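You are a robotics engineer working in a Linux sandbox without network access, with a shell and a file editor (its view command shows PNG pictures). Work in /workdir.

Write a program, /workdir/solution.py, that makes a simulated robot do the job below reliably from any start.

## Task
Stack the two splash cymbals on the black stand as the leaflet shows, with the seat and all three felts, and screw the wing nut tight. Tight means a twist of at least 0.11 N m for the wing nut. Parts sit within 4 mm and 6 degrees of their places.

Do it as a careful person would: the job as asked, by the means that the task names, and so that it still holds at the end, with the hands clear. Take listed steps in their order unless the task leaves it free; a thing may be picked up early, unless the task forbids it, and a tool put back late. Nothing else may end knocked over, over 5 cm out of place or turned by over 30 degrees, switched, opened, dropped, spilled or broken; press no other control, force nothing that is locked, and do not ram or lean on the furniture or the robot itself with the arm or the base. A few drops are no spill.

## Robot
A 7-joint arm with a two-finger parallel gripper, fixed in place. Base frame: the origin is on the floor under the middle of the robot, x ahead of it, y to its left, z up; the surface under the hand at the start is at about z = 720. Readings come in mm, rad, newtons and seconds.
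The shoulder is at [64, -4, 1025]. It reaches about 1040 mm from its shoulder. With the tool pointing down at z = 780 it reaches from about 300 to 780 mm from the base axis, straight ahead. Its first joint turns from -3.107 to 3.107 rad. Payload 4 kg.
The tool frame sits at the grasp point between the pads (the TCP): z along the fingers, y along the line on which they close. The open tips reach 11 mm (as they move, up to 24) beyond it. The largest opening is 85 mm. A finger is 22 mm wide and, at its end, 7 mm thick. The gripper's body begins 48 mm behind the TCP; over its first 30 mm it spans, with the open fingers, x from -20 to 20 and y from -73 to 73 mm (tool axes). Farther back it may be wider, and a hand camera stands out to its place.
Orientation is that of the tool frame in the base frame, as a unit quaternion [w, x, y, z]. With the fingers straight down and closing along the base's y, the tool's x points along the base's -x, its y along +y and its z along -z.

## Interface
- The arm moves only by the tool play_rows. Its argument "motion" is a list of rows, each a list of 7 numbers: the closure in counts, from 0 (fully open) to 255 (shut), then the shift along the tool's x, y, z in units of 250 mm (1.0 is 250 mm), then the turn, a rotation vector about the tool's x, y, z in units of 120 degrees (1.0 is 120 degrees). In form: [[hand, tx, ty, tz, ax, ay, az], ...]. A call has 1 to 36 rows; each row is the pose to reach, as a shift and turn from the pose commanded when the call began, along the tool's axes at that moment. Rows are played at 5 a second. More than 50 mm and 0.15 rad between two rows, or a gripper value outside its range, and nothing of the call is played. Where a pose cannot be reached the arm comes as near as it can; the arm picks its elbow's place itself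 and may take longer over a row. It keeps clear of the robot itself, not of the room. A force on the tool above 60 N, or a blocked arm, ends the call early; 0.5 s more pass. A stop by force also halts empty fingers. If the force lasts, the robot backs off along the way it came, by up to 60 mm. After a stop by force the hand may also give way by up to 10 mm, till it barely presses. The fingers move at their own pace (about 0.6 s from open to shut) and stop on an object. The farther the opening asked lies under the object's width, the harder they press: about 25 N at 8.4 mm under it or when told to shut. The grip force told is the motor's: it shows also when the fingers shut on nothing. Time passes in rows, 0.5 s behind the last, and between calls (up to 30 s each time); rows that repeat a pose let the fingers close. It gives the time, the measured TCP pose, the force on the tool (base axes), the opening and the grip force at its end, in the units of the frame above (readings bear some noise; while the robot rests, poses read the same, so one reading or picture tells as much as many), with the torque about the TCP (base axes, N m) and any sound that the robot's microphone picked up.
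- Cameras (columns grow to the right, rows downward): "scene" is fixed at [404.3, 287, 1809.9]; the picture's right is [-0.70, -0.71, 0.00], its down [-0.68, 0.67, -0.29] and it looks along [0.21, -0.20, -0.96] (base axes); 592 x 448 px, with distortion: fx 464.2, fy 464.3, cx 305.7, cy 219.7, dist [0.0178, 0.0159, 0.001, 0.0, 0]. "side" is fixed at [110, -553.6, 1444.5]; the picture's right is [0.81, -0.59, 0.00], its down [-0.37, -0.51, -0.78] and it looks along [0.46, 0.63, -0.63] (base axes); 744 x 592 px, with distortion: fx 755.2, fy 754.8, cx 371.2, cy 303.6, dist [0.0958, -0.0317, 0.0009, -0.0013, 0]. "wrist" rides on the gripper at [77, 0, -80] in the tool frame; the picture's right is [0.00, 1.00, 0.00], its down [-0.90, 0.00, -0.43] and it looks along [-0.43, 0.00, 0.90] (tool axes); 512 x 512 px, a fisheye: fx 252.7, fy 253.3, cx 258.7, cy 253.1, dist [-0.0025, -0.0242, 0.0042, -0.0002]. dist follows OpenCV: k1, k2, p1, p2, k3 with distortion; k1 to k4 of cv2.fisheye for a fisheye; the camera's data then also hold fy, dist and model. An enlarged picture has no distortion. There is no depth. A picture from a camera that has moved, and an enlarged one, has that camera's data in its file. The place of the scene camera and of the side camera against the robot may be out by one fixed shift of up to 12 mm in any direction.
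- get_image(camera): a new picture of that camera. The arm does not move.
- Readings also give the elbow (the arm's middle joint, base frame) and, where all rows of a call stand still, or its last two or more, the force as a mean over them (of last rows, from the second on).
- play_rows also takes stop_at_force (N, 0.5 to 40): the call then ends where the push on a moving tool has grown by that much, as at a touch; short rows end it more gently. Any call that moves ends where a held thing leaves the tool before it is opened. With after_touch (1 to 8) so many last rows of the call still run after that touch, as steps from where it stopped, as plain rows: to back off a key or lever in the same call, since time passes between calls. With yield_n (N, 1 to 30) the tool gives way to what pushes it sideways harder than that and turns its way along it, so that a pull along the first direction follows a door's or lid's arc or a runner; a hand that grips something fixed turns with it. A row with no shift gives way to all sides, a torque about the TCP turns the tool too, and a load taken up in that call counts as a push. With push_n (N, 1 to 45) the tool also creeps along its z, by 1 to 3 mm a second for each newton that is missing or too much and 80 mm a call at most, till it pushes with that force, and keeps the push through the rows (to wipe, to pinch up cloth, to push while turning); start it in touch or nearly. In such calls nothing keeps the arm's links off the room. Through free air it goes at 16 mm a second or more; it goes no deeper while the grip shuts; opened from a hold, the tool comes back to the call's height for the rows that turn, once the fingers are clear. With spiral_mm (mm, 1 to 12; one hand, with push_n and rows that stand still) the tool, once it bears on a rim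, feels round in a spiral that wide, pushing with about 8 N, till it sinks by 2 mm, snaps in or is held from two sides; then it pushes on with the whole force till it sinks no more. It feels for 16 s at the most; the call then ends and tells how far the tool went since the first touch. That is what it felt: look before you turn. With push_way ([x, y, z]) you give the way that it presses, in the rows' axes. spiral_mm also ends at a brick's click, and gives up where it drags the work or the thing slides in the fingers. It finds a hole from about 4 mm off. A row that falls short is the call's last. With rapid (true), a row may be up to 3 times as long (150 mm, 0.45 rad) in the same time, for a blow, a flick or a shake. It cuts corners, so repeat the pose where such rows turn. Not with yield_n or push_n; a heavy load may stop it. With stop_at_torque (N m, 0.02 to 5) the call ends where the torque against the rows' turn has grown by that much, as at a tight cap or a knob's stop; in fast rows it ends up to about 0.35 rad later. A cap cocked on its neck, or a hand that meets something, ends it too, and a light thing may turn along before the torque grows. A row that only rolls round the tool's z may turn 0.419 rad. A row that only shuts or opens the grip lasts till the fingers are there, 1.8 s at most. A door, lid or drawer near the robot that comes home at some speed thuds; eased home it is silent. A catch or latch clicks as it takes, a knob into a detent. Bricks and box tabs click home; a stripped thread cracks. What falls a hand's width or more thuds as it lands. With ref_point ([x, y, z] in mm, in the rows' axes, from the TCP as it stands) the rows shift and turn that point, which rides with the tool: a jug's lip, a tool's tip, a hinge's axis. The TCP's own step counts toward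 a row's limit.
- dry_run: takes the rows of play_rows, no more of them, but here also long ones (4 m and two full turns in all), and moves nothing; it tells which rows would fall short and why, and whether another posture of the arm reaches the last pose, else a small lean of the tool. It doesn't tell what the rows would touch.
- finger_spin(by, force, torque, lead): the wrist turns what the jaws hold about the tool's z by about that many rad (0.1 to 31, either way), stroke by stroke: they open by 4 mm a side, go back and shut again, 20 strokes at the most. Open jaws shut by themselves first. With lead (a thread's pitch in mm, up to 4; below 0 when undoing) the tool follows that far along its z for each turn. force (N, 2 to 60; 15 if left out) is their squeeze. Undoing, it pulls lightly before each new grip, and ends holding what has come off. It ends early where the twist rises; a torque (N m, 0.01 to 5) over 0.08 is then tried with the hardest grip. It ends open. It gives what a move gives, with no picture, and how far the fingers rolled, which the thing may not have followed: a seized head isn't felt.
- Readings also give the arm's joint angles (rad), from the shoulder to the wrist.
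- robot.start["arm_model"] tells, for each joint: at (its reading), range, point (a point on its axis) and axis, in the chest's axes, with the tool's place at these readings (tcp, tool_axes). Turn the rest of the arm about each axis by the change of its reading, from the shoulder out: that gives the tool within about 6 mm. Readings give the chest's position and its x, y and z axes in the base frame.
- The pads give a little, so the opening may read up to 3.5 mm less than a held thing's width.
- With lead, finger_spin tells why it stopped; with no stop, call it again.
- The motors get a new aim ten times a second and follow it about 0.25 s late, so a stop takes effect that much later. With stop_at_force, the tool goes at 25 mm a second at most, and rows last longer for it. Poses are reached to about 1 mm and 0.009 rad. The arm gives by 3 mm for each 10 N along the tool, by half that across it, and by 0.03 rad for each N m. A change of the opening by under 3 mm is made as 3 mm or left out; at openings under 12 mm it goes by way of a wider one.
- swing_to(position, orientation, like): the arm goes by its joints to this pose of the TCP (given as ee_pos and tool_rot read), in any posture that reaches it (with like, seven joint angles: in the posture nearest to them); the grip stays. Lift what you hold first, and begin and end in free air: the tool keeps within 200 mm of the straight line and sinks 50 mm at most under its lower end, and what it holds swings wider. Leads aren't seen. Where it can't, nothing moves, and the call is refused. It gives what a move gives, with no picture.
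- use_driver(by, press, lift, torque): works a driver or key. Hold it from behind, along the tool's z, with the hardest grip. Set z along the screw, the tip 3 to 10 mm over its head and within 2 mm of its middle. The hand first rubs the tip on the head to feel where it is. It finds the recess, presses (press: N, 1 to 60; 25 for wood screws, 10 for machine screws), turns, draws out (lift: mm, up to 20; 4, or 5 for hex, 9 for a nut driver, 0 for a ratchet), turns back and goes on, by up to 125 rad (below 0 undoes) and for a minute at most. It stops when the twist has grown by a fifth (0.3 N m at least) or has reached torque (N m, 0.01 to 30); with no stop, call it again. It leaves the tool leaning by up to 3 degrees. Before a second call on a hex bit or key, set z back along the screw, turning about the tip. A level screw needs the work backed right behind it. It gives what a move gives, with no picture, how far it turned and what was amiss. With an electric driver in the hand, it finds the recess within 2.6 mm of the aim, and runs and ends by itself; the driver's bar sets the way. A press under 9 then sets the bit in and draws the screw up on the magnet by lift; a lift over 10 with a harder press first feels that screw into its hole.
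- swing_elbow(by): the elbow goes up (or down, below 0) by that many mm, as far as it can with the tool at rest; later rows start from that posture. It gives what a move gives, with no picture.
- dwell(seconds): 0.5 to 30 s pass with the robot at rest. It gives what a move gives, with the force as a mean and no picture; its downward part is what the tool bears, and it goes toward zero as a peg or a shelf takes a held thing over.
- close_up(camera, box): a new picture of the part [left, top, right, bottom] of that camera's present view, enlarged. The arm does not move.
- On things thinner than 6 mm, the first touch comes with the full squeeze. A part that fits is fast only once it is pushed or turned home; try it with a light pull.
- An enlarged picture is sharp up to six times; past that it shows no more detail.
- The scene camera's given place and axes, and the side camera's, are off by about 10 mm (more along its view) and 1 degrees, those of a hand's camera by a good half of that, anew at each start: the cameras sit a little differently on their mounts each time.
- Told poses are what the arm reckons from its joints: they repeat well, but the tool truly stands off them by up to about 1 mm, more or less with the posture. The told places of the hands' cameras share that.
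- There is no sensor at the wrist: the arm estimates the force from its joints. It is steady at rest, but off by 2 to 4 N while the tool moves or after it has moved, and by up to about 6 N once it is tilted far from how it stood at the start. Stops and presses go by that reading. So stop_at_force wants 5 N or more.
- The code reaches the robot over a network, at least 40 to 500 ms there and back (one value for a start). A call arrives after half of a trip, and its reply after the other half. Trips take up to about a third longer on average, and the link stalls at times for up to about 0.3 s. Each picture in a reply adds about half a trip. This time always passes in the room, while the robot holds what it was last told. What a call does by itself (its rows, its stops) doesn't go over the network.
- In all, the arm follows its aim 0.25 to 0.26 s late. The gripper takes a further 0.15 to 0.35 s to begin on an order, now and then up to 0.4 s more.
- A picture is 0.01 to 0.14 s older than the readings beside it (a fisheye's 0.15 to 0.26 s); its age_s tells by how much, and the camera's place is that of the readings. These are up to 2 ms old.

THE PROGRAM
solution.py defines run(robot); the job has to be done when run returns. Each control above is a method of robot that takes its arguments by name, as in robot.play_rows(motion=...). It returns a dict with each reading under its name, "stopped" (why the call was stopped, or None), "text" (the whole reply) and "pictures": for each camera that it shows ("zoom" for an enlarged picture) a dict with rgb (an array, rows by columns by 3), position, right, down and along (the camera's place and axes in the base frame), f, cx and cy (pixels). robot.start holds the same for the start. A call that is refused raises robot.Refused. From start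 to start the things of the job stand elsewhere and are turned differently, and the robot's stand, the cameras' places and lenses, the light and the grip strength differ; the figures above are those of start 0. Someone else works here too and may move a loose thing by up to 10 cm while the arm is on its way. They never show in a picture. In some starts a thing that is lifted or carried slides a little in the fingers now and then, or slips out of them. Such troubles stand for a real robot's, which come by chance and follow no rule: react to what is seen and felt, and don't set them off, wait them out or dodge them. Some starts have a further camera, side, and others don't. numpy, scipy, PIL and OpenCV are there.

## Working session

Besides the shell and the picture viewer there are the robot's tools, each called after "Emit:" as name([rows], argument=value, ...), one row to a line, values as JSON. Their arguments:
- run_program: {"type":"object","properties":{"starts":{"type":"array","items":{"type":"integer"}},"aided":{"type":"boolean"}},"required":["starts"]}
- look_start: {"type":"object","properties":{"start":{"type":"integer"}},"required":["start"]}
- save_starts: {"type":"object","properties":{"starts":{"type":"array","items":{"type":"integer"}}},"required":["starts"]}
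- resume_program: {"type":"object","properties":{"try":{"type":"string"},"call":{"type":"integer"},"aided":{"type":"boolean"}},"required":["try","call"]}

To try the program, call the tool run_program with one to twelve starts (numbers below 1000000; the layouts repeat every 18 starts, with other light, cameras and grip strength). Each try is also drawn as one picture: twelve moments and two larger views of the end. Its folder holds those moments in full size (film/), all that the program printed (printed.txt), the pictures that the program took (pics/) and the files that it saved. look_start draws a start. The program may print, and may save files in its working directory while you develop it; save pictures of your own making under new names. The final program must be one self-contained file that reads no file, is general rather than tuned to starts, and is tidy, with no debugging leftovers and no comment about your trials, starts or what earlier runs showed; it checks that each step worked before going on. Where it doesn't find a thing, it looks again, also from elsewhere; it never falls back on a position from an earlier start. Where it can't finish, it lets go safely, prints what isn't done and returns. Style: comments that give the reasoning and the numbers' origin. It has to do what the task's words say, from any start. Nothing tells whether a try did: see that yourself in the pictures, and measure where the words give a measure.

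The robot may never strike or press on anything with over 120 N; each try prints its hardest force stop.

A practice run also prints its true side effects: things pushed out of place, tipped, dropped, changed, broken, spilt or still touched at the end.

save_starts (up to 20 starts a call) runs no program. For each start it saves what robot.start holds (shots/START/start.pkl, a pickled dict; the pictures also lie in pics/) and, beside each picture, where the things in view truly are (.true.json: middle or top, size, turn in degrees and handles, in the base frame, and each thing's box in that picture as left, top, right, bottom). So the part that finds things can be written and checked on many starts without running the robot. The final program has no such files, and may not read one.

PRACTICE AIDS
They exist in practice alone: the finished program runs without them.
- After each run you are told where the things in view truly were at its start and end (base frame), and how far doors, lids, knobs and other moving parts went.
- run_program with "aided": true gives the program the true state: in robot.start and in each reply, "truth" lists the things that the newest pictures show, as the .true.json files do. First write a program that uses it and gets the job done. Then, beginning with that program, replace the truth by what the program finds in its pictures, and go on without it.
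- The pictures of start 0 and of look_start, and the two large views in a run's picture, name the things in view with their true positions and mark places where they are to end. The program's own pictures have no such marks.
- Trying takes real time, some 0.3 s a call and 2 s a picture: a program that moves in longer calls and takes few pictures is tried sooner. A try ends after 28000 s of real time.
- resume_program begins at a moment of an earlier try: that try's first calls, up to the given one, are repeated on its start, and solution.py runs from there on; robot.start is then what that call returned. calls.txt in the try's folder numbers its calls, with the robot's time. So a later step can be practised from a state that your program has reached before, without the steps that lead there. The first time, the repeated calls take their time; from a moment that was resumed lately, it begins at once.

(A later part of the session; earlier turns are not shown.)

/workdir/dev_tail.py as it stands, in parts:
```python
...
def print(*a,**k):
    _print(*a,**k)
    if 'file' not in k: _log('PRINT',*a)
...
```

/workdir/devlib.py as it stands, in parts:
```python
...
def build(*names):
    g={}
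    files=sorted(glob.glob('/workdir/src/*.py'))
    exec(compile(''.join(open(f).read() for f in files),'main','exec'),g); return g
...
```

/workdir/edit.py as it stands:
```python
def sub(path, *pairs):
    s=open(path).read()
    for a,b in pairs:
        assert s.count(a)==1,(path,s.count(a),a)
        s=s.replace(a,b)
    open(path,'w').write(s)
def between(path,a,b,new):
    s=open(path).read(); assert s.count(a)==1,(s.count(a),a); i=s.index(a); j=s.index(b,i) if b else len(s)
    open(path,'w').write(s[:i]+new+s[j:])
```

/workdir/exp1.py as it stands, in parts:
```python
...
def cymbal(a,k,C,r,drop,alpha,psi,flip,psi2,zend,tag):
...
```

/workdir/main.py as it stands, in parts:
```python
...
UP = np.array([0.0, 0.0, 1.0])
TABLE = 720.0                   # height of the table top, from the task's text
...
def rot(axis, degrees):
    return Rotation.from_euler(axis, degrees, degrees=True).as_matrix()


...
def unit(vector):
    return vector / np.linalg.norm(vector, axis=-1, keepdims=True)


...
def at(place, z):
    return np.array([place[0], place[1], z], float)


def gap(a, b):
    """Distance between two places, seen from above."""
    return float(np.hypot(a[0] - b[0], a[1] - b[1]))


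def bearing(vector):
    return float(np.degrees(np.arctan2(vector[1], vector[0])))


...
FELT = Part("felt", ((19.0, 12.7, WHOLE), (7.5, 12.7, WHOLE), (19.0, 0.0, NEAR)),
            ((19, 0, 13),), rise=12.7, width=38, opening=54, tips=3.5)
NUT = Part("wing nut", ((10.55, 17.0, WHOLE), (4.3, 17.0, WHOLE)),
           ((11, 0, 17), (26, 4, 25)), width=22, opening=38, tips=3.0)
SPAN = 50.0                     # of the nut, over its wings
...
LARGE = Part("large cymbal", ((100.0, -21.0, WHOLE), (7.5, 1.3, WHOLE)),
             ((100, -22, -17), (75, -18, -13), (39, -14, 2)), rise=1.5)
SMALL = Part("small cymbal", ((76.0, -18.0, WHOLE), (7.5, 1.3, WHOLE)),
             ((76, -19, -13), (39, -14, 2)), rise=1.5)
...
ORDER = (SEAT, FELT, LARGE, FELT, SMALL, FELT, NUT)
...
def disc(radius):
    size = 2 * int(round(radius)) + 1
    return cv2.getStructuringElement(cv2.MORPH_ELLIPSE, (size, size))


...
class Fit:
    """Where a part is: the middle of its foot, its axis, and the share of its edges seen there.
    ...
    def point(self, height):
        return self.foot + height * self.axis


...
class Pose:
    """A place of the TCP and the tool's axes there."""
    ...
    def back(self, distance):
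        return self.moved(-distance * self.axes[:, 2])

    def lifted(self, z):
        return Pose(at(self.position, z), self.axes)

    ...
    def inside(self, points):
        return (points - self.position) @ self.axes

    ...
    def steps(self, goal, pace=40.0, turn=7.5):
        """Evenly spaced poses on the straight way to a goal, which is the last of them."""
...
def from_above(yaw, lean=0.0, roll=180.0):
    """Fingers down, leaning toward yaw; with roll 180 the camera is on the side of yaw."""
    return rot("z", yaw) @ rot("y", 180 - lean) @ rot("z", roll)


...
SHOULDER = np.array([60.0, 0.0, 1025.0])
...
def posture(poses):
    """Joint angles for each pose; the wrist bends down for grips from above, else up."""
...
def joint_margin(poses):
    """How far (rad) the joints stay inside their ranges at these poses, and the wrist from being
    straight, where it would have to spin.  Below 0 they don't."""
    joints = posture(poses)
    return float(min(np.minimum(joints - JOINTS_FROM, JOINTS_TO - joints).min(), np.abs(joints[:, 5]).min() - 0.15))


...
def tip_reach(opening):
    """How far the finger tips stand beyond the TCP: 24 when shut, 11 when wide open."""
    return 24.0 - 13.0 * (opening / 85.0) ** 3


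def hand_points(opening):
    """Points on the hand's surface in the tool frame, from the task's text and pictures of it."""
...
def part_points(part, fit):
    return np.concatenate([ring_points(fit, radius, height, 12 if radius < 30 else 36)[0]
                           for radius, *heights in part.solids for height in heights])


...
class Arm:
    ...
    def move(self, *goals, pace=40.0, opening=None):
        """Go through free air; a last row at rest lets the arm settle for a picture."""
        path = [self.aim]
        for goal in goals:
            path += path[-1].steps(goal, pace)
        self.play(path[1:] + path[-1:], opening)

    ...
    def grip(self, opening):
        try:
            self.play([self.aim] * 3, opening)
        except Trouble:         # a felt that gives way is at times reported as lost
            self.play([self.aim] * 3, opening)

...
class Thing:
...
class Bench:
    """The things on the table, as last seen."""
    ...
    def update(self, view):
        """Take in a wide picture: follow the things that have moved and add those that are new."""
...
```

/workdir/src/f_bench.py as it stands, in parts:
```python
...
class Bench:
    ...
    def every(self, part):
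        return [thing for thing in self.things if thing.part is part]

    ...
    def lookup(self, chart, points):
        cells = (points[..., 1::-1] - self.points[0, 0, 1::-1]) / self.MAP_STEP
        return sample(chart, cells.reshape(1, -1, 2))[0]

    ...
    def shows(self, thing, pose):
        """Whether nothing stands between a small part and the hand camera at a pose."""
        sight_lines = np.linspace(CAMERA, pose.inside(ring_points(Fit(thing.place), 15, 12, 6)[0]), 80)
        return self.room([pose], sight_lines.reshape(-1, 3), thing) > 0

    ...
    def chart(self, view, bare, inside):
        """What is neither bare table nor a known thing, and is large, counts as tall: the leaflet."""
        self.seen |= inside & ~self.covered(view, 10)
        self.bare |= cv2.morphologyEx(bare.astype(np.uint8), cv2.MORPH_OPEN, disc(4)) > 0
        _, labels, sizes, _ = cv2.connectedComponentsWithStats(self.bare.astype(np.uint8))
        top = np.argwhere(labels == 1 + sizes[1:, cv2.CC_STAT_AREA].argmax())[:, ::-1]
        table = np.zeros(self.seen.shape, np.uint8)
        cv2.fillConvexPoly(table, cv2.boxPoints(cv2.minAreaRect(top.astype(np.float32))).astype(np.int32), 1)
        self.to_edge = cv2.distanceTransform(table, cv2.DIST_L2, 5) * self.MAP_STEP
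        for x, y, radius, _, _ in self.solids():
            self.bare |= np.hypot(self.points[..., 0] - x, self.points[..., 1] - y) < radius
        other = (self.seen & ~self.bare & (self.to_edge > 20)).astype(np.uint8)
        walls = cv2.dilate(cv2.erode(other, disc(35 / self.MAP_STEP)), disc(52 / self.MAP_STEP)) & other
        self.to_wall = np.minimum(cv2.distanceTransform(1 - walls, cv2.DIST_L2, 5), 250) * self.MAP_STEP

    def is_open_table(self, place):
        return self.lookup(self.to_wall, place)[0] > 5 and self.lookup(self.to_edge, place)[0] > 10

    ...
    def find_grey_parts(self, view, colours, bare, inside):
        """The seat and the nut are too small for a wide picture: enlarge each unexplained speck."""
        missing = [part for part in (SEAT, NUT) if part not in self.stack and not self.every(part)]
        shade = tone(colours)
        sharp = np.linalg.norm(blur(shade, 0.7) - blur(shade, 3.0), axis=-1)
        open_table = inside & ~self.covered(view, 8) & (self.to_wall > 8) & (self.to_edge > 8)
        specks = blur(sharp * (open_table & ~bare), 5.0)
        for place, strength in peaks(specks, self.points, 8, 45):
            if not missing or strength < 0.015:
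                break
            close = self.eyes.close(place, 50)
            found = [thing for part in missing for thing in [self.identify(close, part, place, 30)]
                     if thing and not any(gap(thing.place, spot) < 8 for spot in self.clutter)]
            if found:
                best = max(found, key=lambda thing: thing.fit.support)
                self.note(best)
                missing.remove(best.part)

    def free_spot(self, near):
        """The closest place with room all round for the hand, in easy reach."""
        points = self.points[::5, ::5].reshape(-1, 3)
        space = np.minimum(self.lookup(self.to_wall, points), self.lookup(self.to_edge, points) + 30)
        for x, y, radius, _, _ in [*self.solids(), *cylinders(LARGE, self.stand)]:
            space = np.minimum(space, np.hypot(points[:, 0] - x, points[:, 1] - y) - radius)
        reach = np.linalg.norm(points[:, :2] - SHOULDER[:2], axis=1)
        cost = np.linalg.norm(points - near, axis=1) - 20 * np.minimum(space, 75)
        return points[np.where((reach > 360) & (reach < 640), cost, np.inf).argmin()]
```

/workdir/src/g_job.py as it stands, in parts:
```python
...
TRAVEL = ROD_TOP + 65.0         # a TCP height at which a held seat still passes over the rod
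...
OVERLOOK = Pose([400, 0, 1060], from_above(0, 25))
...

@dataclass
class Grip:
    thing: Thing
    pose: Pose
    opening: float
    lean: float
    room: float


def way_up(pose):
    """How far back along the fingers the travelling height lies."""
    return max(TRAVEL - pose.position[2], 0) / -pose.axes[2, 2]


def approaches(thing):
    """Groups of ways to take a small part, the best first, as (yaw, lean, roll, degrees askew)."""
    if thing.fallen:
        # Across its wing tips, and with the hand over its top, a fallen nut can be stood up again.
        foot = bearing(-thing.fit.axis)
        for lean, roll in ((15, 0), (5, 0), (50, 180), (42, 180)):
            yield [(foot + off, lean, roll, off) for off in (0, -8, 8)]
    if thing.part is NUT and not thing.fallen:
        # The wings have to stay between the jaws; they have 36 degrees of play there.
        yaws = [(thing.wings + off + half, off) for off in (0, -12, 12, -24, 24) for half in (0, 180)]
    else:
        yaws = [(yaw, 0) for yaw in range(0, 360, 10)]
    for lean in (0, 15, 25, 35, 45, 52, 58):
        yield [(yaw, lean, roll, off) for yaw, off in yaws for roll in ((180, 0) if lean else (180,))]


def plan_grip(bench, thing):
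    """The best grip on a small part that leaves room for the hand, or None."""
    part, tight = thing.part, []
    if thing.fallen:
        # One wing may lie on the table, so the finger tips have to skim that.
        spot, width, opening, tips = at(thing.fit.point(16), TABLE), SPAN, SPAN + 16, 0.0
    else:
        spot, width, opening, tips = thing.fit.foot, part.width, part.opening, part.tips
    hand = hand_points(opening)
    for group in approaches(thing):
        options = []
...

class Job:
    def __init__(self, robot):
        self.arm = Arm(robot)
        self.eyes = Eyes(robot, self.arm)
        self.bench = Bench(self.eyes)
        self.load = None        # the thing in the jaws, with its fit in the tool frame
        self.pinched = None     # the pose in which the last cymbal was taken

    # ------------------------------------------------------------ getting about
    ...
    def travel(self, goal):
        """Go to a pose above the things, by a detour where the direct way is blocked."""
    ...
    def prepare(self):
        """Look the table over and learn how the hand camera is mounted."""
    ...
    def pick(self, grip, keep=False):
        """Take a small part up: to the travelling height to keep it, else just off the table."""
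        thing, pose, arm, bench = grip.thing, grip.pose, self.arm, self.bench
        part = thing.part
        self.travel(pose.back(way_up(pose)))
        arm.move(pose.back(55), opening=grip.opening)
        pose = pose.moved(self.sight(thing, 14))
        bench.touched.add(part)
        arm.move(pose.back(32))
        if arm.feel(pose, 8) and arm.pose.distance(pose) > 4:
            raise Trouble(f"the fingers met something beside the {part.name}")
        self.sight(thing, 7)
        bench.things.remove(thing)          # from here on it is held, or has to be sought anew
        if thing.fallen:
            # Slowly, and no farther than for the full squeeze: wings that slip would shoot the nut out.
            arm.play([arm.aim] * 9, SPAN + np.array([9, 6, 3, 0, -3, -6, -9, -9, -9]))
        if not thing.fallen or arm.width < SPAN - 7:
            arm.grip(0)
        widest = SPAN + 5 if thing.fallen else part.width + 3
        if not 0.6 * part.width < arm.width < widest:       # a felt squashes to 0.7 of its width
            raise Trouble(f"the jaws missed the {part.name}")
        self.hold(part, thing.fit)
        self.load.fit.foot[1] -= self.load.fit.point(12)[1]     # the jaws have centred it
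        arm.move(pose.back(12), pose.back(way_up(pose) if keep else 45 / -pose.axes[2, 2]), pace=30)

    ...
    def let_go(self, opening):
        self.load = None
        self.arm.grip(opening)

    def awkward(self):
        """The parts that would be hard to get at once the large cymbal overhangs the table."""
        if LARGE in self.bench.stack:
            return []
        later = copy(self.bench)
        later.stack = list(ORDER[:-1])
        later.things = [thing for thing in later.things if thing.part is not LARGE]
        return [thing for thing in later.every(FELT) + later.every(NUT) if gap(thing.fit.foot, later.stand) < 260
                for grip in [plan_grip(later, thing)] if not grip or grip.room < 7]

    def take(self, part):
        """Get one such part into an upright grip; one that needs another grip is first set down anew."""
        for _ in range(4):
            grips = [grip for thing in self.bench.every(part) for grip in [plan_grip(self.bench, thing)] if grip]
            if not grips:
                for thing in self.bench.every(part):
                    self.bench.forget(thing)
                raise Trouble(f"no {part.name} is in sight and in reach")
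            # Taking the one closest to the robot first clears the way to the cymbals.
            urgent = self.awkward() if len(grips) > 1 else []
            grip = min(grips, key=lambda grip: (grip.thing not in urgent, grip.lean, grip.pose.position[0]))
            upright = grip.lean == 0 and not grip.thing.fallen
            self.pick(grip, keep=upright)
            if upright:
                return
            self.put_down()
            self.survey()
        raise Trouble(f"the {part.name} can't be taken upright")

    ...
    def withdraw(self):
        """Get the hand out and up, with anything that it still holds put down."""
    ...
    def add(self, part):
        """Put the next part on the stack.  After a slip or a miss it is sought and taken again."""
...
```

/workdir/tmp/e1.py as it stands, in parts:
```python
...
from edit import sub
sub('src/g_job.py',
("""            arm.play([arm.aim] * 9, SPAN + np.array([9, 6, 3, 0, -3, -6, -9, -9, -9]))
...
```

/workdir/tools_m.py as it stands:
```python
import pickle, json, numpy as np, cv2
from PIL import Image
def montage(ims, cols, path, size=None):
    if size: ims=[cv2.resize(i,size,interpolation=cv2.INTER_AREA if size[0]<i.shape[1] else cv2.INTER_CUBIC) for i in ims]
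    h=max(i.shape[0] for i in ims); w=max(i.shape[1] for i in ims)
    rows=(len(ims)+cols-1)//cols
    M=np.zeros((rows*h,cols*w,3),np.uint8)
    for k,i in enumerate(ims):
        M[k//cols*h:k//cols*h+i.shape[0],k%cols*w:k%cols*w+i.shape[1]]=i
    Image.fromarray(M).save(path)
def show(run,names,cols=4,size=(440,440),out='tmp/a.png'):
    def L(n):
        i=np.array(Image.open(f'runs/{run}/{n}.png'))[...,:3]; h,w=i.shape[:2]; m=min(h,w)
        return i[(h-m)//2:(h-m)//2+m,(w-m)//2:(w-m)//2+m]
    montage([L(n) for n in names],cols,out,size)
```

View /workdir/runs/024_start71/map.png

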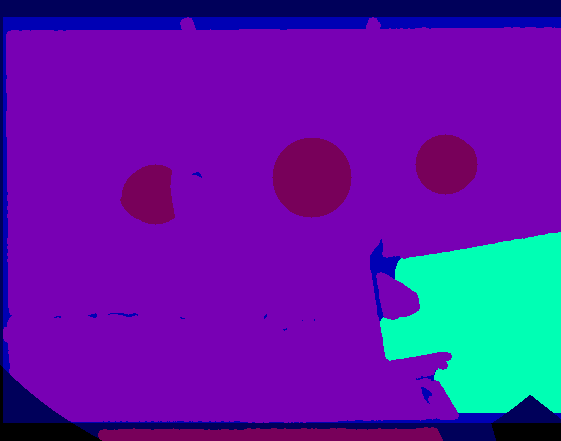

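```bash
cd /workdir && cat x_drop.py; cat devlib.py; cat > tmp/e2.py <<'E'
import sys; sys.path.insert(0,'.')
from edit import sub, between
sub('src/f_bench.py',
("""        _, labels, sizes, _ = cv2.connectedComponentsWithStats(self.bare.astype(np.uint8))
""",
"""        broad = cv2.morphologyEx(self.bare.astype(np.uint8), cv2.MORPH_OPEN, disc(12))      # without the legs
        _, labels, sizes, _ = cv2.connectedComponentsWithStats(broad)
"""),
("""                     if thing and not any(gap(thing.place, spot) < 8 for spot in self.clutter)]
""",
"""                     if thing and self.is_open_table(thing.place)
                     and not any(gap(thing.place, spot) < 8 for spot in self.clutter)]
"""))
between('src/g_job.py','@dataclass\nclass Grip:','class Job:','''@dataclass
class Grip:
    thing: Thing
    pose: Pose
    opening: float
    lean: float
    room: float
    wide: bool                  # round a nut's wings too, which only serves to move it


def way_up(pose):
    """How far back along the fingers the travelling height lies."""
    return max(TRAVEL - pose.position[2], 0) / -pose.axes[2, 2]


def approaches(thing, wide):
    """Groups of ways to take a small part, the best first, as (yaw, lean, roll, degrees askew)."""
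    if thing.fallen:
        # Across its wing tips, and with the hand over its top, a fallen nut can be stood up again.
        foot = bearing(-thing.fit.axis)
        for lean, roll in ((15, 0), (5, 0), (50, 180), (42, 180)):
            yield [(foot + off, lean, roll, off) for off in (0, -8, 8)]
    if thing.part is not NUT or thing.fallen:
        yaws = [(yaw, 0) for yaw in range(0, 360, 10)]
    elif wide:
        yaws = [(thing.wings + off + side, off) for off in (0, -8, 8) for side in (90, -90)]
    else:
        # The wings have to stay between the jaws; they have 36 degrees of play there.
        yaws = [(thing.wings + off + side, off) for off in (0, -12, 12, -24, 24) for side in (0, 180)]
    for lean in (0, 15, 25, 35, 45, 52, 58):
        yield [(yaw, lean, roll, off) for yaw, off in yaws for roll in ((180, 0) if lean else (180,))]


def plan_grip(bench, thing, wide=False):
    """The best grip on a small part that leaves room for the hand, or None."""
    part, wide, tight = thing.part, wide or thing.fallen, []
    if wide:
        # One wing of a fallen nut may lie on the table, so the finger tips have to skim that.
        width, opening, tips = SPAN, SPAN + 16, 0.0 if thing.fallen else 6.0
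    else:
        width, opening, tips = part.width, part.opening, part.tips
    spot, hand = at(thing.fit.point(16), TABLE), hand_points(opening)
    for group in approaches(thing, wide):
        options = []
        for yaw, lean, roll, askew in group:
            # The grip's middle lies 6 mm up the pads; a leaning finger's corner reaches lower.
            height = tips + 11 * np.sin(np.radians(lean)) + 6 * np.cos(np.radians(lean))
            pose = Pose(spot + height * UP, from_above(yaw, lean, roll)).back(tip_reach(width) - 6)
            path = [pose.back(d) for d in np.linspace(0, way_up(pose), 14)]
            if joint_margin(path) > 0:
                carried = part_points(part, Fit(pose.inside(thing.place), pose.axes[2]))
                room = min(bench.room(path, hand, thing), bench.room(path[1:], carried, thing) + 3)
                merit = min(room, 15) + 8 * bench.shows(thing, pose) - abs(posture([pose])[0, 6]) - abs(askew) / 8
                options.append((merit, Grip(thing, pose, opening, lean, room, wide)))
        roomy = [option for option in options if option[1].room > 7]
        if roomy:
            return max(roomy, key=lambda option: option[0])[1]
        tight += [grip for _, grip in options if grip.room > 2.5]
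    if not tight and part is NUT and not wide:
        return plan_grip(bench, thing, True)
    return max(tight, key=lambda grip: grip.room - grip.lean / 15, default=None)


''')
sub('src/g_job.py',
("""        if thing.fallen:
            # Slowly""","""        if grip.wide:
            # Slowly"""),
("if not thing.fallen or arm.width < SPAN - 7:","if not grip.wide or arm.width < SPAN - 7:"),
("widest = SPAN + 5 if thing.fallen else","widest = SPAN + 5 if grip.wide else"),
("upright = grip.lean == 0 and not grip.thing.fallen","upright = grip.lean == 0 and not grip.wide"),
("if not grip or grip.room < 7]","if not grip or grip.wide or grip.room < 7]"))
E
python3 tmp/e2.py; cat edit.py; ./mk.sh; sed -n '/def take/,/def find_rod/p' src/g_job.py
```

```text
def _run(robot):
    job=Job(robot); arm=job.arm; job.prepare(); job.survey()
    rng=np.random.default_rng(int(abs(job.bench.stand[0]*10)))
    drops=0
    for k in range(12):
        try:
            if k: job.withdraw()
            job.survey(); job.take(NUT)
            print('TAKEN upright after',drops)
            if drops==4: job.put_down(); break
            spot=job.bench.free_spot(at(arm.pose.position,TABLE))
            job.travel(Pose(at(spot,TRAVEL),from_above(bearing(spot-SHOULDER)+rng.uniform(-90,90))))
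            p=Pose(at(spot,830),arm.aim.axes@rot('x',rng.uniform(15,40)*rng.choice([-1,1])))
            arm.move(p); job.let_go(85); arm.move(arm.aim.lifted(TRAVEL)); drops+=1
            print('DROPPED')
        except Trouble as t: print(t)
import json, pickle, glob, numpy as np, cv2, sys, time
from PIL import Image
from tools_m import montage
np.set_printoptions(precision=2, suppress=True, linewidth=170)
def load(path):
    d=json.load(open(path+'.json')); d['rgb']=np.array(Image.open(path+'.png'))[...,:3]
    for k in ('position','right','down','along'): d[k]=np.array(d[k])
    return d
def build(*names):
    g={}
    files=sorted(glob.glob('/workdir/src/*.py'))
    exec(compile(''.join(open(f).read() for f in files),'main','exec'),g); return g
S13=[20,21,22,23,25,26,29,30,31,32,34,35]
def wrists(s): return [load(f[:-4]) for f in sorted(glob.glob(f'/workdir/runs/013_start{s}/pics/*_wrist.png'))]
def truth13(s): return pickle.load(open(f'/workdir/runs/013_start{s}/truth.pkl','rb'))
def overlay(g,view,items,scale=1,box=None):
    im=cv2.resize(view.colours.astype(np.uint8),None,fx=scale,fy=scale,interpolation=cv2.INTER_CUBIC).copy()
    for rings,fit in items:
        for r,h,seen in rings:
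            P,S=g['ring_points'](fit,r,h,48)
            f=(S*(view.position-P)).sum(1)
            if seen==g['NEAR']: P=P[f>0]
            if seen==g['FAR']: P=P[f<0]
            for u in (view.project(P)+.5)*scale-.5:
                if np.abs(u).max()<1e4: cv2.circle(im,(int(round(u[0])),int(round(u[1]))),1,(0,255,255),-1)
    return im
def run_views(g,run,tag=''):
    """(record, View) for the fits saved by a run."""
    D,M=pickle.load(open(f'/workdir/runs/{run}/data.pkl','rb'))
    J=[(f[:-5],json.load(open(f))) for f in sorted(glob.glob(f'/workdir/runs/{run}/pics/*_zoom.json'))]
    k=0
    for d in D:
        q=d['picture']
        for j in range(k,len(J)):
            p=J[j][1]
            if all(np.allclose(p[a],q[a],atol=t) for a,t in (('along',2e-3),('position',.2),('f',.2),('cx',.2),('cy',.2))): k=j; break
        else: continue
        if d['tag'].startswith(tag):
            v=g['View'](load(J[k][0])); v.position=d['pos']; v.axes=d['axes']; yield d,v
def sub(path, *pairs):
    s=open(path).read()
    for a,b in pairs:
        assert s.count(a)==1,(path,s.count(a),a)
        s=s.replace(a,b)
    open(path,'w').write(s)
def between(path,a,b,new):
    s=open(path).read(); assert s.count(a)==1,(s.count(a),a); i=s.index(a); j=s.index(b,i) if b else len(s)
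    open(path,'w').write(s[:i]+new+s[j:])
1723 solution.py
    def take(self, part):
        """Get one such part into an upright grip; one that needs another grip is first set down anew."""
        for _ in range(4):
            grips = [grip for thing in self.bench.every(part) for grip in [plan_grip(self.bench, thing)] if grip]
            if not grips:
                for thing in self.bench.every(part):
                    self.bench.forget(thing)
                raise Trouble(f"no {part.name} is in sight and in reach")
            # Taking the one closest to the robot first clears the way to the cymbals.
            urgent = self.awkward() if len(grips) > 1 else []
            grip = min(grips, key=lambda grip: (grip.thing not in urgent, grip.lean, grip.pose.position[0]))
            upright = grip.lean == 0 and not grip.wide
            self.pick(grip, keep=upright)
            if upright:
                return
            self.put_down()
            self.survey()
        raise Trouble(f"the {part.name} can't be taken upright")

    def gather(self):
        """Bring the awkward parts out into the open."""
        for _ in range(3):
            grip = next(filter(None, (plan_grip(self.bench, thing) for thing in self.awkward())), None)
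            if not grip:
                return
            self.pick(grip)
            self.put_down()
            self.overlook()

    def find_rod(self, view, search=10.0, part=None):
```

```bash
cd /workdir && nproc && cat > tmp/gm.py <<'E'
import sys; sys.path.insert(0,'/workdir')
from devlib import *
from multiprocessing import Pool
g=build(); globals().update({k:v for k,v in g.items() if not k.startswith('__')})
def one(a):
    kind,where,r,b,seed=a; rng=np.random.default_rng(seed)
    B=Bench(None); B.stand=np.array([rng.uniform(550,720),rng.uniform(-50,80),720.]); B.stack=list(ORDER[:6 if kind!='felt' else 3])
    B.rests={LARGE:np.array([620,330,720.]),SMALL:np.array([rng.uniform(550,740),-270,720.])}
    if kind=='felt': B.things=[Thing(SMALL,Fit(B.rests[SMALL]+69.6*UP))]
    c=B.stand if where=='stand' else B.rests[SMALL]
    p=c+r*rot('z',b)[:,0]; d=rng.uniform(0,360)
    if kind=='felt': t=Thing(FELT,Fit(p))
    elif kind=='up': t=Thing(NUT,Fit(p),d%180)
    else:
        ax=rot('z',d)[:,0]; t=Thing(NUT,Fit(p+11*UP-12*ax,ax))
    B.things.append(t)
    gr=plan_grip(B,t)
    return None if gr is None else (gr.lean,gr.wide,gr.room)
if __name__=='__main__':
    with Pool() as P:
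        for where,rs in (('stand',(92,100,110,120,135,150)),('rest',(70,80,90,105))):
            for kind in ('felt','up','fallen'):
                line=[]
                for r in rs:
                    R=P.map(one,[(kind,where,r,b,b+r) for b in range(0,360,30)])
                    line.append('%d:'%r+''.join('X' if x is None else ('w' if x[1] and kind=='up' else 't' if x[2]<7 else '.') for x in R))
                print(where,'%6s'%kind,' '.join(line),flush=True)
E
time python3 tmp/gm.py
```

```text
2
stand   felt 92:XXt...t...tX 100:XXt........X 110:XXX........X 120:XX.........X 135:X..........X 150:.t........tt
stand     up 92:XXX..ww..tXX 100:XXXt..t...XX 110:XXXt.w...wwX 120:XXXw.....wwX 135:XX..wt...tXX 150:tXw......t.X
stand fallen 92:XXt...t...XX 100:XXX.......tX 110:XXX........X 120:XX.........X 135:XX.........X 150:.X.........t
rest   felt 70:XXXtX....XXX 80:XXt......XXX 90:Xt.......tXX 105:.t........tt
rest     up 70:ttwtw.wwttwt 80:.t.t......tt 90:............ 105:............
rest fallen 70:ttt.t....ttt 80:.t........tt 90:...........t 105:............
real	0m51.416s
user	1m27.101s
sys	0m1.269s
```

```bash
cd /workdir && cat > tmp/e3.py <<'E'
import sys; sys.path.insert(0,'.')
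from edit import sub, between
sub('src/f_bench.py',
("""    def free_spot(self, near):
""","""    def beyond_stand(self, points):
        \"\"\"How far places are from the patch behind the stand, where the arm can't get under the large cymbal.\"\"\"
        middle = self.stand + 90 * unit(at(self.stand - SHOULDER, 0))
        return np.linalg.norm((points - middle)[..., :2], axis=-1) - 60

    def free_spot(self, near):
"""),
("""        space = np.minimum(self.lookup(self.to_wall, points), self.lookup(self.to_edge, points) + 30)
""","""        space = np.min([self.lookup(self.to_wall, points), self.lookup(self.to_edge, points),
                        self.beyond_stand(points)], axis=0)
"""))
sub('src/g_job.py',
("""        return [thing for thing in later.every(FELT) + later.every(NUT) if gap(thing.fit.foot, later.stand) < 260
                for grip in [plan_grip(later, thing)] if not grip or grip.wide or grip.room < 7]
""","""        return [thing for thing in later.every(FELT) + later.every(NUT) if gap(thing.fit.foot, later.stand) < 260
                for grip in [plan_grip(later, thing)]
                if not grip or grip.wide or grip.room < 7 or later.beyond_stand(thing.place) < 60]
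"""))
E
python3 tmp/e3.py
cat > x_drop2.py <<'E'

class _Dropped(Exception): pass
def _run(robot):
    job=Job(robot); arm=job.arm; job.prepare()
    for part in ORDER[:-1]: job.add(part)
    b=job.bench
    rng=np.random.default_rng(int(abs(b.stand[0]*1000)))
    thread=job.thread
    def drop(part):
        while True:
            p=np.array([rng.uniform(400,800),rng.uniform(-330,330),TABLE])
            near=min(gap(p,b.stand)-135,*[gap(p,r)-80 for r in b.rests.values()],b.lookup(b.to_wall,p)[0]-80)
            pose=Pose(at(p,TRAVEL),from_above(bearing(p-SHOULDER)+rng.uniform(-90,90)))
            if 0<near<50 and b.beyond_stand(p)>60 and joint_margin([pose,pose.lifted(800)])>0 and b.room([pose],hand_points(40))>10: break
        job.travel(pose)
        for z in rng.permutation([800,830,860,890,920]):
            q=Pose(at(p,z),arm.aim.axes@rot('x',rng.uniform(5,22)*rng.choice([-1,1])))
            if b.room(arm.aim.steps(q,10),hand_points(50))>10 and joint_margin([q])>0: arm.move(q); break
        job.let_go(50); arm.move(arm.aim.lifted(TRAVEL)); print('DROPPED at',p[:2].round(),z)
        raise _Dropped
    job.thread=drop
    for k in range(5):
        try: job.add(NUT)
        except _Dropped: pass
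        except Trouble as t: print('FAILED',t); return
    job.thread=thread
    job.add(NUT); print('DONE'); job.withdraw(); job.travel(OVERLOOK)
E
./mk.sh x_drop2.py
```

```text
1757 solution.py
```

Emit:
run_program(starts=[71,83,87,76,40,42,44,45,46,49], aided=true)

```text
start 71: the program ran to its end; ended at 98 s after 52 calls; force stops 0; side effects: none; picture: runs/025_start71/film.png
truly, at the start (base frame, mm): cymbal stand middle [555.0, 65.0, 795.0], turned -102.0 degrees; cymbal seat middle [407.0, 298.0, 743.0], turned 34.0 degrees; cymbal felt middle [728.0, 108.0, 726.0], turned 174.0 degrees; large splash cymbal middle [530.0, 331.0, 780.0], turned -95.0 degrees; cymbal felt middle [430.0, 5.0, 726.0], turned -108.0 degrees; small splash cymbal middle [587.0, -249.0, 781.0], turned -91.0 degrees; cymbal felt middle [430.0, 172.0, 726.0], turned -30.0 degrees; wing nut middle [586.0, -164.0, 732.0], turned 14.0 degrees; cymbal rest middle [587.0, -249.0, 760.0], turned -91.0 degrees
truly, at the end (base frame, mm): cymbal stand middle [555.0, 65.0, 796.0], turned -102.0 degrees; cymbal seat middle [556.0, 65.0, 828.0], turned -147.0 degrees; cymbal felt middle [728.0, 108.0, 726.0], turned 174.0 degrees; large splash cymbal middle [530.0, 331.0, 780.0], turned -95.0 degrees; cymbal felt middle [430.0, 5.0, 726.0], turned -108.0 degrees; small splash cymbal middle [587.0, -249.0, 781.0], turned -91.0 degrees; cymbal felt middle [430.0, 172.0, 726.0], turned -30.0 degrees; wing nut middle [586.0, -164.0, 732.0], turned 14.0 degrees; cymbal rest middle [587.0, -249.0, 760.0], turned -91.0 degrees
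With the seat: the seat has moved.  Looking again.
f.take(part)
    ~~~~~~~~~^^^^^^
  File "solution.py", line 1232, in take
    urgent = self.awkward() if len(grips) > 1 else []
             ~~~~~~~~~~~~^^
  File "solution.py", line 1220, in awkward
    for grip in [plan_grip(later, thing)]
                 ~~~~~~~~~^^^^^^^^^^^^^^
  File "solution.py", line 1709, in plan_grip
    r=_pg(b,t); _log('   GRIP',t.part.name,t.fit.foot,r and (r.lean,round(r.room),posture([r.pose])[0])); return r
  File "solution.py", line 1022, in plan_grip
    return plan_grip(bench, thing, True)
TypeError: plan_grip() takes 2 positional arguments but 3 were given

start 83: the program ran to its end; ended at 549 s after 319 calls; force stops 0; side effects: none; picture: runs/025_start83/film.png
truly, at the start (base frame, mm): cymbal stand middle [651.0, -36.0, 795.0], turned -97.0 degrees; cymbal seat middle [480.0, -145.0, 743.0], turned -117.0 degrees; cymbal felt middle [487.0, 35.0, 726.0], turned -144.0 degrees; large splash cymbal middle [620.0, 219.0, 780.0], turned -109.0 degrees; cymbal felt middle [835.0, -122.0, 726.0], turned 157.0 degrees; small splash cymbal middle [638.0, -361.0, 781.0], turned -101.0 degrees; cymbal felt middle [788.0, 81.0, 726.0], turned -139.0 degrees; wing nut middle [670.0, -194.0, 732.0], turned 111.0 degrees; cymbal rest middle [638.0, -361.0, 760.0], turned -101.0 degrees; cymbal rest middle [620.0, 219.0, 760.0], turned -109.0 degrees
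truly, at the end (base frame, mm): cymbal stand middle [651.0, -36.0, 795.0], turned -97.0 degrees; cymbal seat middle [651.0, -36.0, 828.0], turned -98.0 degrees; cymbal felt middle [650.0, -37.0, 834.0], turned -141.0 degrees; large splash cymbal middle [651.0, -36.0, 816.0], turned -114.0 degrees; cymbal felt middle [651.0, -37.0, 848.0], turned 24.0 degrees; small splash cymbal middle [651.0, -36.0, 832.0], turned -97.0 degrees; cymbal felt middle [650.0, -36.0, 819.0], turned -161.0 degrees; wing nut middle [525.0, 402.0, 731.0], turned 1.0 degrees; cymbal rest middle [620.0, 219.0, 760.0], turned -109.0 degrees; leaflet middle [948.0, 188.0, 853.0], turned -92.0 degrees
DROPPED at [ 531. -292.] 920
With the wing nut: stopped in row 4: the held thing left the tool; the commanded pose is now the measured one.  Looking again.
DROPPED at [516. 166.] 800
DROPPED at [513. 269.] 860
    self.take(part)
    ~~~~~~~~~^^^^^^
  File "solution.py", line 1226, in take
    grips = [grip for thing in self.bench.every(part) for grip in [plan_grip(self.bench, thing)] if grip]
                                                                   ~~~~~~~~~^^^^^^^^^^^^^^^^^^^
  File "solution.py", line 1709, in plan_grip
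    r=_pg(b,t); _log('   GRIP',t.part.name,t.fit.foot,r and (r.lean,round(r.room),posture([r.pose])[0])); return r
  File "solution.py", line 1022, in plan_grip
    return plan_grip(bench, thing, True)
TypeError: plan_grip() takes 2 positional arguments but 3 were given

start 87: the program ran to its end; ended at 1315 s after 608 calls; force stops 0; side effects: none; picture: runs/025_start87/film.png
truly, at the start (base frame, mm): cymbal stand middle [595.0, -60.0, 795.0], turned -94.0 degrees; cymbal seat middle [568.0, 115.0, 743.0], turned 26.0 degrees; cymbal felt middle [752.0, -174.0, 726.0], turned 16.0 degrees; large splash cymbal middle [743.0, 255.0, 780.0], turned -83.0 degrees; cymbal felt middle [565.0, -181.0, 726.0], turned -164.0 degrees; small splash cymbal middle [627.0, -342.0, 781.0], turned -83.0 degrees; cymbal felt middle [728.0, -249.0, 726.0], turned -75.0 degrees; wing nut middle [777.0, -56.0, 732.0], turned 178.0 degrees
truly, at the end (base frame, mm): cymbal stand middle [595.0, -60.0, 795.0], turned -94.0 degrees; cymbal seat middle [595.0, -60.0, 828.0], turned 8.0 degrees; cymbal felt middle [595.0, -60.0, 848.0], turned 6.0 degrees; large splash cymbal middle [594.0, -61.0, 816.0], turned -84.0 degrees; cymbal felt middle [594.0, -60.0, 819.0], turned -160.0 degrees; small splash cymbal middle [594.0, -61.0, 832.0], turned -78.0 degrees; cymbal felt middle [595.0, -60.0, 834.0], turned -81.0 degrees; wing nut middle [852.0, 59.0, 731.0], turned -43.0 degrees; cymbal rest middle [743.0, 255.0, 760.0], turned -83.0 degrees; pin cap middle [681.0, 685.0, 726.0], turned -90.0 degrees; pin cap middle [621.0, 685.0, 726.0], turned -90.0 degrees; pin cap middle [741.0, 685.0, 726.0], turned -90.0 degrees; leaflet middle [998.0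, 202.0, 853.0], turned -98.0 degrees; pin cap middle [561.0, 685.0, 726.0], turned -90.0 degrees; pin cap middle [681.0, 730.0, 726.0], turned -90.0 degrees; pin cap middle [621.0, 730.0, 726.0], turned -90.0 degrees
With the large cymbal: the wing nut is no longer where it was.  Looking again.
With the wing nut: stopped in row 7: the held thing left the tool; the commanded pose is now the measured one.  Looking again.
With the wing nut: stopped in row 5: the held thing left the tool; the commanded pose is now the measured one.  Looking again.
With the wing nut: the wing nut is no longer where it was.  Looking again.
With the wing nut: the wing nut is no longer where it was.  Looking again.
With the wing nut: the wing nut is no longer where it was.  Looking again.
With the wing nut: the wing nut is no longer where it was.  Looking again.
With the wing nut: no wing nut is in sight and in reach.  Looking again.
With the wing nut: the wing nut has moved.  Looking again.
With the wing nut: the wing nut is no longer where it was.  Looking again.
With the wing nut: the wing nut is no longer where it was.  Looking again.
With the wing nut: the wing nut is no longer where it was.  Looking again.
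With the wing nut: the wing nut is no longer where it was.  Looking again.
FAILED the wing nut could not be put on

start 76: the program ran to its end; ended at 1472 s after 774 calls; force stops 0; side effects: none; picture: runs/025_start76/film.png
truly, at the start (base frame, mm): cymbal stand middle [681.0, -7.0, 795.0], turned -95.0 degrees; cymbal seat middle [761.0, 128.0, 743.0], turned 107.0 degrees; cymbal felt middle [848.0, -40.0, 726.0], turned 19.0 degrees; large splash cymbal middle [717.0, 258.0, 780.0], turned -116.0 degrees; cymbal felt middle [545.0, 9.0, 726.0], turned -102.0 degrees; small splash cymbal middle [587.0, -208.0, 781.0], turned -96.0 degrees; cymbal felt middle [573.0, 208.0, 726.0], turned -6.0 degrees; wing nut middle [689.0, 141.0, 732.0], turned 153.0 degrees; cymbal rest middle [717.0, 258.0, 760.0], turned -116.0 degrees
truly, at the end (base frame, mm): cymbal stand middle [681.0, -7.0, 795.0], turned -95.0 degrees; cymbal seat middle [681.0, -8.0, 828.0], turned 71.0 degrees; cymbal felt middle [681.0, -8.0, 834.0], turned 30.0 degrees; large splash cymbal middle [680.0, -7.0, 816.0], turned -115.0 degrees; cymbal felt middle [680.0, -8.0, 819.0], turned -106.0 degrees; small splash cymbal middle [680.0, -9.0, 832.0], turned -96.0 degrees; cymbal felt middle [681.0, -8.0, 848.0], turned -23.0 degrees; wing nut middle [859.0, 144.0, 731.0], turned -39.0 degrees; cymbal rest middle [717.0, 258.0, 760.0], turned -116.0 degrees; cymbal rest middle [588.0, -208.0, 760.0], turned -96.0 degrees
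DROPPED at [729. 140.] 830
With the wing nut: the wing nut has moved.  Looking again.
With the wing nut: the wing nut has moved.  Looking again.
With the wing nut: the wing nut is no longer where it was.  Looking again.
With the wing nut: the wing nut is no longer where it was.  Looking again.
With the wing nut: no wing nut is in sight and in reach.  Looking again.
With the wing nut: the wing nut is no longer where it was.  Looking again.
With the wing nut: no wing nut is in sight and in reach.  Looking again.
With the wing nut: the wing nut is no longer where it was.  Looking again.
With the wing nut: the wing nut is no longer where it was.  Looking again.
With the wing nut: no wing nut is in sight and in reach.  Looking again.
With the wing nut: the wing nut is no longer where it was.  Looking again.
With the wing nut: the wing nut is no longer where it was.  Looking again.
FAILED the wing nut could not be put on

start 40: the program ran to its end; ended at 1647 s after 952 calls; force stops 0; side effects: none; picture: runs/025_start40/film.png
truly, at the start (base frame, mm): cymbal stand middle [681.0, -7.0, 795.0], turned -95.0 degrees; cymbal seat middle [761.0, 128.0, 743.0], turned 107.0 degrees; cymbal felt middle [848.0, -40.0, 726.0], turned 19.0 degrees; large splash cymbal middle [717.0, 258.0, 780.0], turned -116.0 degrees; cymbal felt middle [545.0, 9.0, 726.0], turned -102.0 degrees; small splash cymbal middle [587.0, -208.0, 781.0], turned -96.0 degrees; cymbal felt middle [573.0, 208.0, 726.0], turned -6.0 degrees; wing nut middle [689.0, 141.0, 732.0], turned 153.0 degrees; cymbal rest middle [587.0, -208.0, 760.0], turned -96.0 degrees
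truly, at the end (base frame, mm): cymbal stand middle [681.0, -7.0, 795.0], turned -95.0 degrees; cymbal seat middle [681.0, -7.0, 828.0], turned 74.0 degrees; cymbal felt middle [681.0, -7.0, 834.0], turned 31.0 degrees; large splash cymbal middle [680.0, -8.0, 816.0], turned -116.0 degrees; cymbal felt middle [680.0, -7.0, 819.0], turned -110.0 degrees; small splash cymbal middle [680.0, -8.0, 832.0], turned -96.0 degrees; cymbal felt middle [681.0, -7.0, 848.0], turned -19.0 degrees; wing nut middle [658.0, 155.0, 730.0], turned 74.0 degrees; cymbal rest middle [717.0, 258.0, 760.0], turned -116.0 degrees; pin cap middle [621.0, 735.0, 726.0], turned -90.0 degrees; pin cap middle [561.0, 735.0, 726.0], turned -90.0 degrees; pin cap middle [681.0, 735.0, 726.0], turned -90.0 degrees; pin cap middle [741.0, 735.0, 726.0], turned -90.0 degrees; pin cap middle [621.0, 780.0, 726.0], turned -90.0 degrees; pin cap middle [561.0, 780.0, 726.0], turned -90.0 degrees; pin cap middle [681.0, 780.0, 726.0], turned -90.0 degrees
truly, parts that move: window handle turns from 0 (shut) to 90 (open) degrees: 0 at the start, 0 to 0 on the way, 0 at the end
DROPPED at [ 544. -305.] 800
DROPPED at [ 724. -157.] 890
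DROPPED at [ 593. -293.] 830
DROPPED at [711. 135.] 830
With the wing nut: the wing nut is no longer where it was.  Looking again.
With the wing nut: the wing nut is no longer where it was.  Looking again.
With the wing nut: the wing nut is no longer where it was.  Looking again.
With the wing nut: no wing nut is in sight and in reach.  Looking again.
With the wing nut: the wing nut is no longer where it was.  Looking again.
With the wing nut: the wing nut is no longer where it was.  Looking again.
With the wing nut: no wing nut is in sight and in reach.  Looking again.
With the wing nut: the wing nut is no longer where it was.  Looking again.
With the wing nut: the wing nut is no longer where it was.  Looking again.
With the wing nut: no wing nut is in sight and in reach.  Looking again.
With the wing nut: the wing nut is no longer where it was.  Looking again.
With the wing nut: the wing nut is no longer where it was.  Looking again.
FAILED the wing nut could not be put on

start 42: the program ran to its end; ended at 695 s after 387 calls; force stops 0; side effects: none; picture: runs/025_start42/film.png
truly, at the start (base frame, mm): cymbal stand middle [642.0, 75.0, 795.0], turned -103.0 degrees; cymbal seat middle [476.0, 37.0, 743.0], turned 171.0 degrees; cymbal felt middle [414.0, -95.0, 726.0], turned -23.0 degrees; large splash cymbal middle [630.0, 398.0, 780.0], turned -126.0 degrees; cymbal felt middle [479.0, -98.0, 726.0], turned -3.0 degrees; small splash cymbal middle [700.0, -224.0, 781.0], turned -78.0 degrees; cymbal felt middle [576.0, 242.0, 726.0], turned -25.0 degrees; wing nut middle [642.0, -99.0, 732.0], turned 129.0 degrees; cymbal rest middle [630.0, 398.0, 760.0], turned -126.0 degrees
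truly, at the end (base frame, mm): cymbal stand middle [642.0, 75.0, 795.0], turned -103.0 degrees; cymbal seat middle [643.0, 75.0, 828.0], turned 169.0 degrees; cymbal felt middle [643.0, 74.0, 819.0], turned -2.0 degrees; large splash cymbal middle [643.0, 75.0, 816.0], turned -135.0 degrees; cymbal felt middle [643.0, 75.0, 834.0], turned 15.0 degrees; small splash cymbal middle [642.0, 74.0, 832.0], turned -78.0 degrees; cymbal felt middle [642.0, 74.0, 848.0], turned -71.0 degrees; wing nut middle [563.0, -50.0, 731.0], turned 144.0 degrees; cymbal rest middle [630.0, 398.0, 760.0], turned -126.0 degrees; leaflet middle [910.0, 304.0, 853.0], turned -83.0 degrees
DROPPED at [486.  91.] 860
With the wing nut: stopped in row 6: the held thing left the tool; the commanded pose is now the measured one.  Looking again.
With the wing nut: the wing nut is no longer where it was.  Looking again.
With the wing nut: the wing nut is no longer where it was.  Looking again.
With the wing nut: the wing nut is no longer where it was.  Looking again.
With the wing nut: the wing nut is no longer where it was.  Looking again.
With the wing nut: no wing nut is in sight and in reach.  Looking again.
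    self.take(part)
    ~~~~~~~~~^^^^^^
  File "solution.py", line 1226, in take
    grips = [grip for thing in self.bench.every(part) for grip in [plan_grip(self.bench, thing)] if grip]
                                                                   ~~~~~~~~~^^^^^^^^^^^^^^^^^^^
  File "solution.py", line 1709, in plan_grip
    r=_pg(b,t); _log('   GRIP',t.part.name,t.fit.foot,r and (r.lean,round(r.room),posture([r.pose])[0])); return r
  File "solution.py", line 1022, in plan_grip
    return plan_grip(bench, thing, True)
TypeError: plan_grip() takes 2 positional arguments but 3 were given

start 44: the program ran to its end; ended at 496 s after 251 calls; force stops 0; side effects: none; picture: runs/025_start44/film.png
truly, at the start (base frame, mm): cymbal stand middle [633.0, 9.0, 795.0], turned -93.0 degrees; cymbal seat middle [468.0, -88.0, 743.0], turned 169.0 degrees; cymbal felt middle [604.0, 246.0, 726.0], turned 46.0 degrees; large splash cymbal middle [498.0, 246.0, 780.0], turned -72.0 degrees; cymbal felt middle [782.0, -108.0, 726.0], turned -118.0 degrees; small splash cymbal middle [570.0, -287.0, 781.0], turned -92.0 degrees; cymbal felt middle [675.0, -133.0, 726.0], turned 83.0 degrees; wing nut middle [333.0, -193.0, 732.0], turned 66.0 degrees; cymbal rest middle [498.0, 246.0, 760.0], turned -72.0 degrees; pin cap middle [461.0, 735.0, 726.0], turned -90.0 degrees
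truly, at the end (base frame, mm): cymbal stand middle [633.0, 9.0, 795.0], turned -93.0 degrees; cymbal seat middle [633.0, 9.0, 828.0], turned 170.0 degrees; cymbal felt middle [633.0, 9.0, 834.0], turned 16.0 degrees; large splash cymbal middle [632.0, 10.0, 816.0], turned -86.0 degrees; cymbal felt middle [633.0, 9.0, 848.0], turned -124.0 degrees; small splash cymbal middle [632.0, 9.0, 832.0], turned -82.0 degrees; cymbal felt middle [632.0, 10.0, 819.0], turned 91.0 degrees; wing nut middle [515.0, 28.0, 730.0], turned 145.0 degrees; cymbal rest middle [498.0, 246.0, 760.0], turned -72.0 degrees; leaflet middle [905.0, 214.0, 853.0], turned -94.0 degrees
DROPPED at [473. -41.] 860
With the wing nut: the wing nut is no longer where it was.  Looking again.
    self.take(part)
    ~~~~~~~~~^^^^^^
  File "solution.py", line 1226, in take
    grips = [grip for thing in self.bench.every(part) for grip in [plan_grip(self.bench, thing)] if grip]
                                                                   ~~~~~~~~~^^^^^^^^^^^^^^^^^^^
  File "solution.py", line 1709, in plan_grip
    r=_pg(b,t); _log('   GRIP',t.part.name,t.fit.foot,r and (r.lean,round(r.room),posture([r.pose])[0])); return r
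  File "solution.py", line 1022, in plan_grip
    return plan_grip(bench, thing, True)
TypeError: plan_grip() takes 2 positional arguments but 3 were given

start 45: the program ran to its end; ended at 474 s after 251 calls; force stops 0; side effects: none; picture: runs/025_start45/film.png
truly, at the start (base frame, mm): cymbal stand middle [711.0, 27.0, 795.0], turned -98.0 degrees; cymbal seat middle [455.0, 236.0, 743.0], turned 101.0 degrees; cymbal felt middle [564.0, 67.0, 726.0], turned -95.0 degrees; large splash cymbal middle [517.0, 408.0, 780.0], turned -97.0 degrees; cymbal felt middle [555.0, -39.0, 726.0], turned 130.0 degrees; small splash cymbal middle [548.0, -189.0, 781.0], turned -81.0 degrees; cymbal felt middle [469.0, 30.0, 726.0], turned 131.0 degrees; wing nut middle [378.0, -103.0, 732.0], turned 129.0 degrees; cymbal rest middle [548.0, -189.0, 760.0], turned -81.0 degrees
truly, at the end (base frame, mm): cymbal stand middle [711.0, 27.0, 795.0], turned -98.0 degrees; cymbal seat middle [711.0, 27.0, 828.0], turned 68.0 degrees; cymbal felt middle [711.0, 28.0, 848.0], turned -97.0 degrees; large splash cymbal middle [711.0, 27.0, 816.0], turned -112.0 degrees; cymbal felt middle [710.0, 27.0, 834.0], turned 103.0 degrees; small splash cymbal middle [710.0, 27.0, 832.0], turned -82.0 degrees; cymbal felt middle [711.0, 27.0, 819.0], turned 121.0 degrees; wing nut middle [626.0, -1.0, 731.0], turned 118.0 degrees; cymbal rest middle [548.0, -189.0, 760.0], turned -81.0 degrees
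With the felt: the felt is no longer where it was.  Looking again.
DROPPED at [ 516. -288.] 860
DROPPED at [589. 164.] 920
    self.take(part)
    ~~~~~~~~~^^^^^^
  File "solution.py", line 1226, in take
    grips = [grip for thing in self.bench.every(part) for grip in [plan_grip(self.bench, thing)] if grip]
                                                                   ~~~~~~~~~^^^^^^^^^^^^^^^^^^^
  File "solution.py", line 1709, in plan_grip
    r=_pg(b,t); _log('   GRIP',t.part.name,t.fit.foot,r and (r.lean,round(r.room),posture([r.pose])[0])); return r
  File "solution.py", line 1022, in plan_grip
    return plan_grip(bench, thing, True)
TypeError: plan_grip() takes 2 positional arguments but 3 were given

start 46: the program ran to its end; ended at 846 s after 439 calls; force stops 0; side effects: stack nut was dropped, not set down; picture: runs/025_start46/film.png
truly, at the start (base frame, mm): cymbal stand middle [689.0, -7.0, 795.0], turned 108.0 degrees; cymbal seat middle [718.0, 137.0, 743.0], turned -99.0 degrees; cymbal felt middle [464.0, -188.0, 726.0], turned 125.0 degrees; large splash cymbal middle [582.0, 310.0, 780.0], turned -97.0 degrees; cymbal felt middle [458.0, -53.0, 726.0], turned 167.0 degrees; small splash cymbal middle [751.0, -214.0, 781.0], turned -65.0 degrees; cymbal felt middle [632.0, -147.0, 726.0], turned -70.0 degrees; wing nut middle [511.0, 112.0, 732.0], turned -124.0 degrees; cymbal rest middle [751.0, -214.0, 760.0], turned -65.0 degrees
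truly, at the end (base frame, mm): cymbal stand middle [690.0, -7.0, 795.0], turned 109.0 degrees; cymbal seat middle [690.0, -7.0, 828.0], turned 103.0 degrees; cymbal felt middle [690.0, -8.0, 833.0], turned 160.0 degrees; large splash cymbal middle [691.0, -7.0, 815.0], turned -128.0 degrees; cymbal felt middle [689.0, -7.0, 819.0], turned 161.0 degrees; small splash cymbal middle [691.0, -8.0, 831.0], turned -66.0 degrees; cymbal felt middle [691.0, -8.0, 847.0], turned 17.0 degrees; wing nut middle [690.0, -7.0, 866.0], turned 168.0 degrees
DROPPED at [528. -96.] 890
DROPPED at [674. 129.] 860
DROPPED at [533.  52.] 830
DROPPED at [523.  11.] 890
DROPPED at [538.  26.] 830
DONE

start 49: the program ran to its end; ended at 1071 s after 598 calls; force stops 0; side effects: stack nut was dropped, not set down; picture: runs/025_start49/film.png
truly, at the start (base frame, mm): cymbal stand middle [729.0, 95.0, 795.0], turned -87.0 degrees; cymbal seat middle [720.0, 280.0, 743.0], turned 117.0 degrees; cymbal felt middle [659.0, -264.0, 726.0], turned 65.0 degrees; large splash cymbal middle [588.0, 357.0, 780.0], turned -71.0 degrees; cymbal felt middle [473.0, -99.0, 726.0], turned 109.0 degrees; small splash cymbal middle [538.0, -250.0, 781.0], turned -109.0 degrees; cymbal felt middle [511.0, 43.0, 726.0], turned 149.0 degrees; wing nut middle [610.0, 88.0, 732.0], turned -63.0 degrees; cymbal rest middle [588.0, 357.0, 760.0], turned -71.0 degrees
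truly, at the end (base frame, mm): cymbal stand middle [731.0, 96.0, 795.0], turned -90.0 degrees; cymbal seat middle [731.0, 96.0, 828.0], turned 165.0 degrees; cymbal felt middle [731.0, 95.0, 847.0], turned 87.0 degrees; large splash cymbal middle [730.0, 97.0, 814.0], turned -74.0 degrees; cymbal felt middle [731.0, 96.0, 819.0], turned 123.0 degrees; small splash cymbal middle [730.0, 95.0, 830.0], turned -107.0 degrees; cymbal felt middle [731.0, 96.0, 833.0], turned 138.0 degrees; wing nut middle [731.0, 96.0, 866.0], turned 103.0 degrees; cymbal rest middle [539.0, -250.0, 760.0], turned -109.0 degrees
DROPPED at [ 670. -246.] 800
DROPPED at [722. -54.] 890
DROPPED at [ 625. -249.] 830
With the wing nut: stopped in row 8: the held thing left the tool; the commanded pose is now the measured one.  Looking again.
DROPPED at [ 431. -204.] 800
DROPPED at [588. 130.] 860
DONE
```

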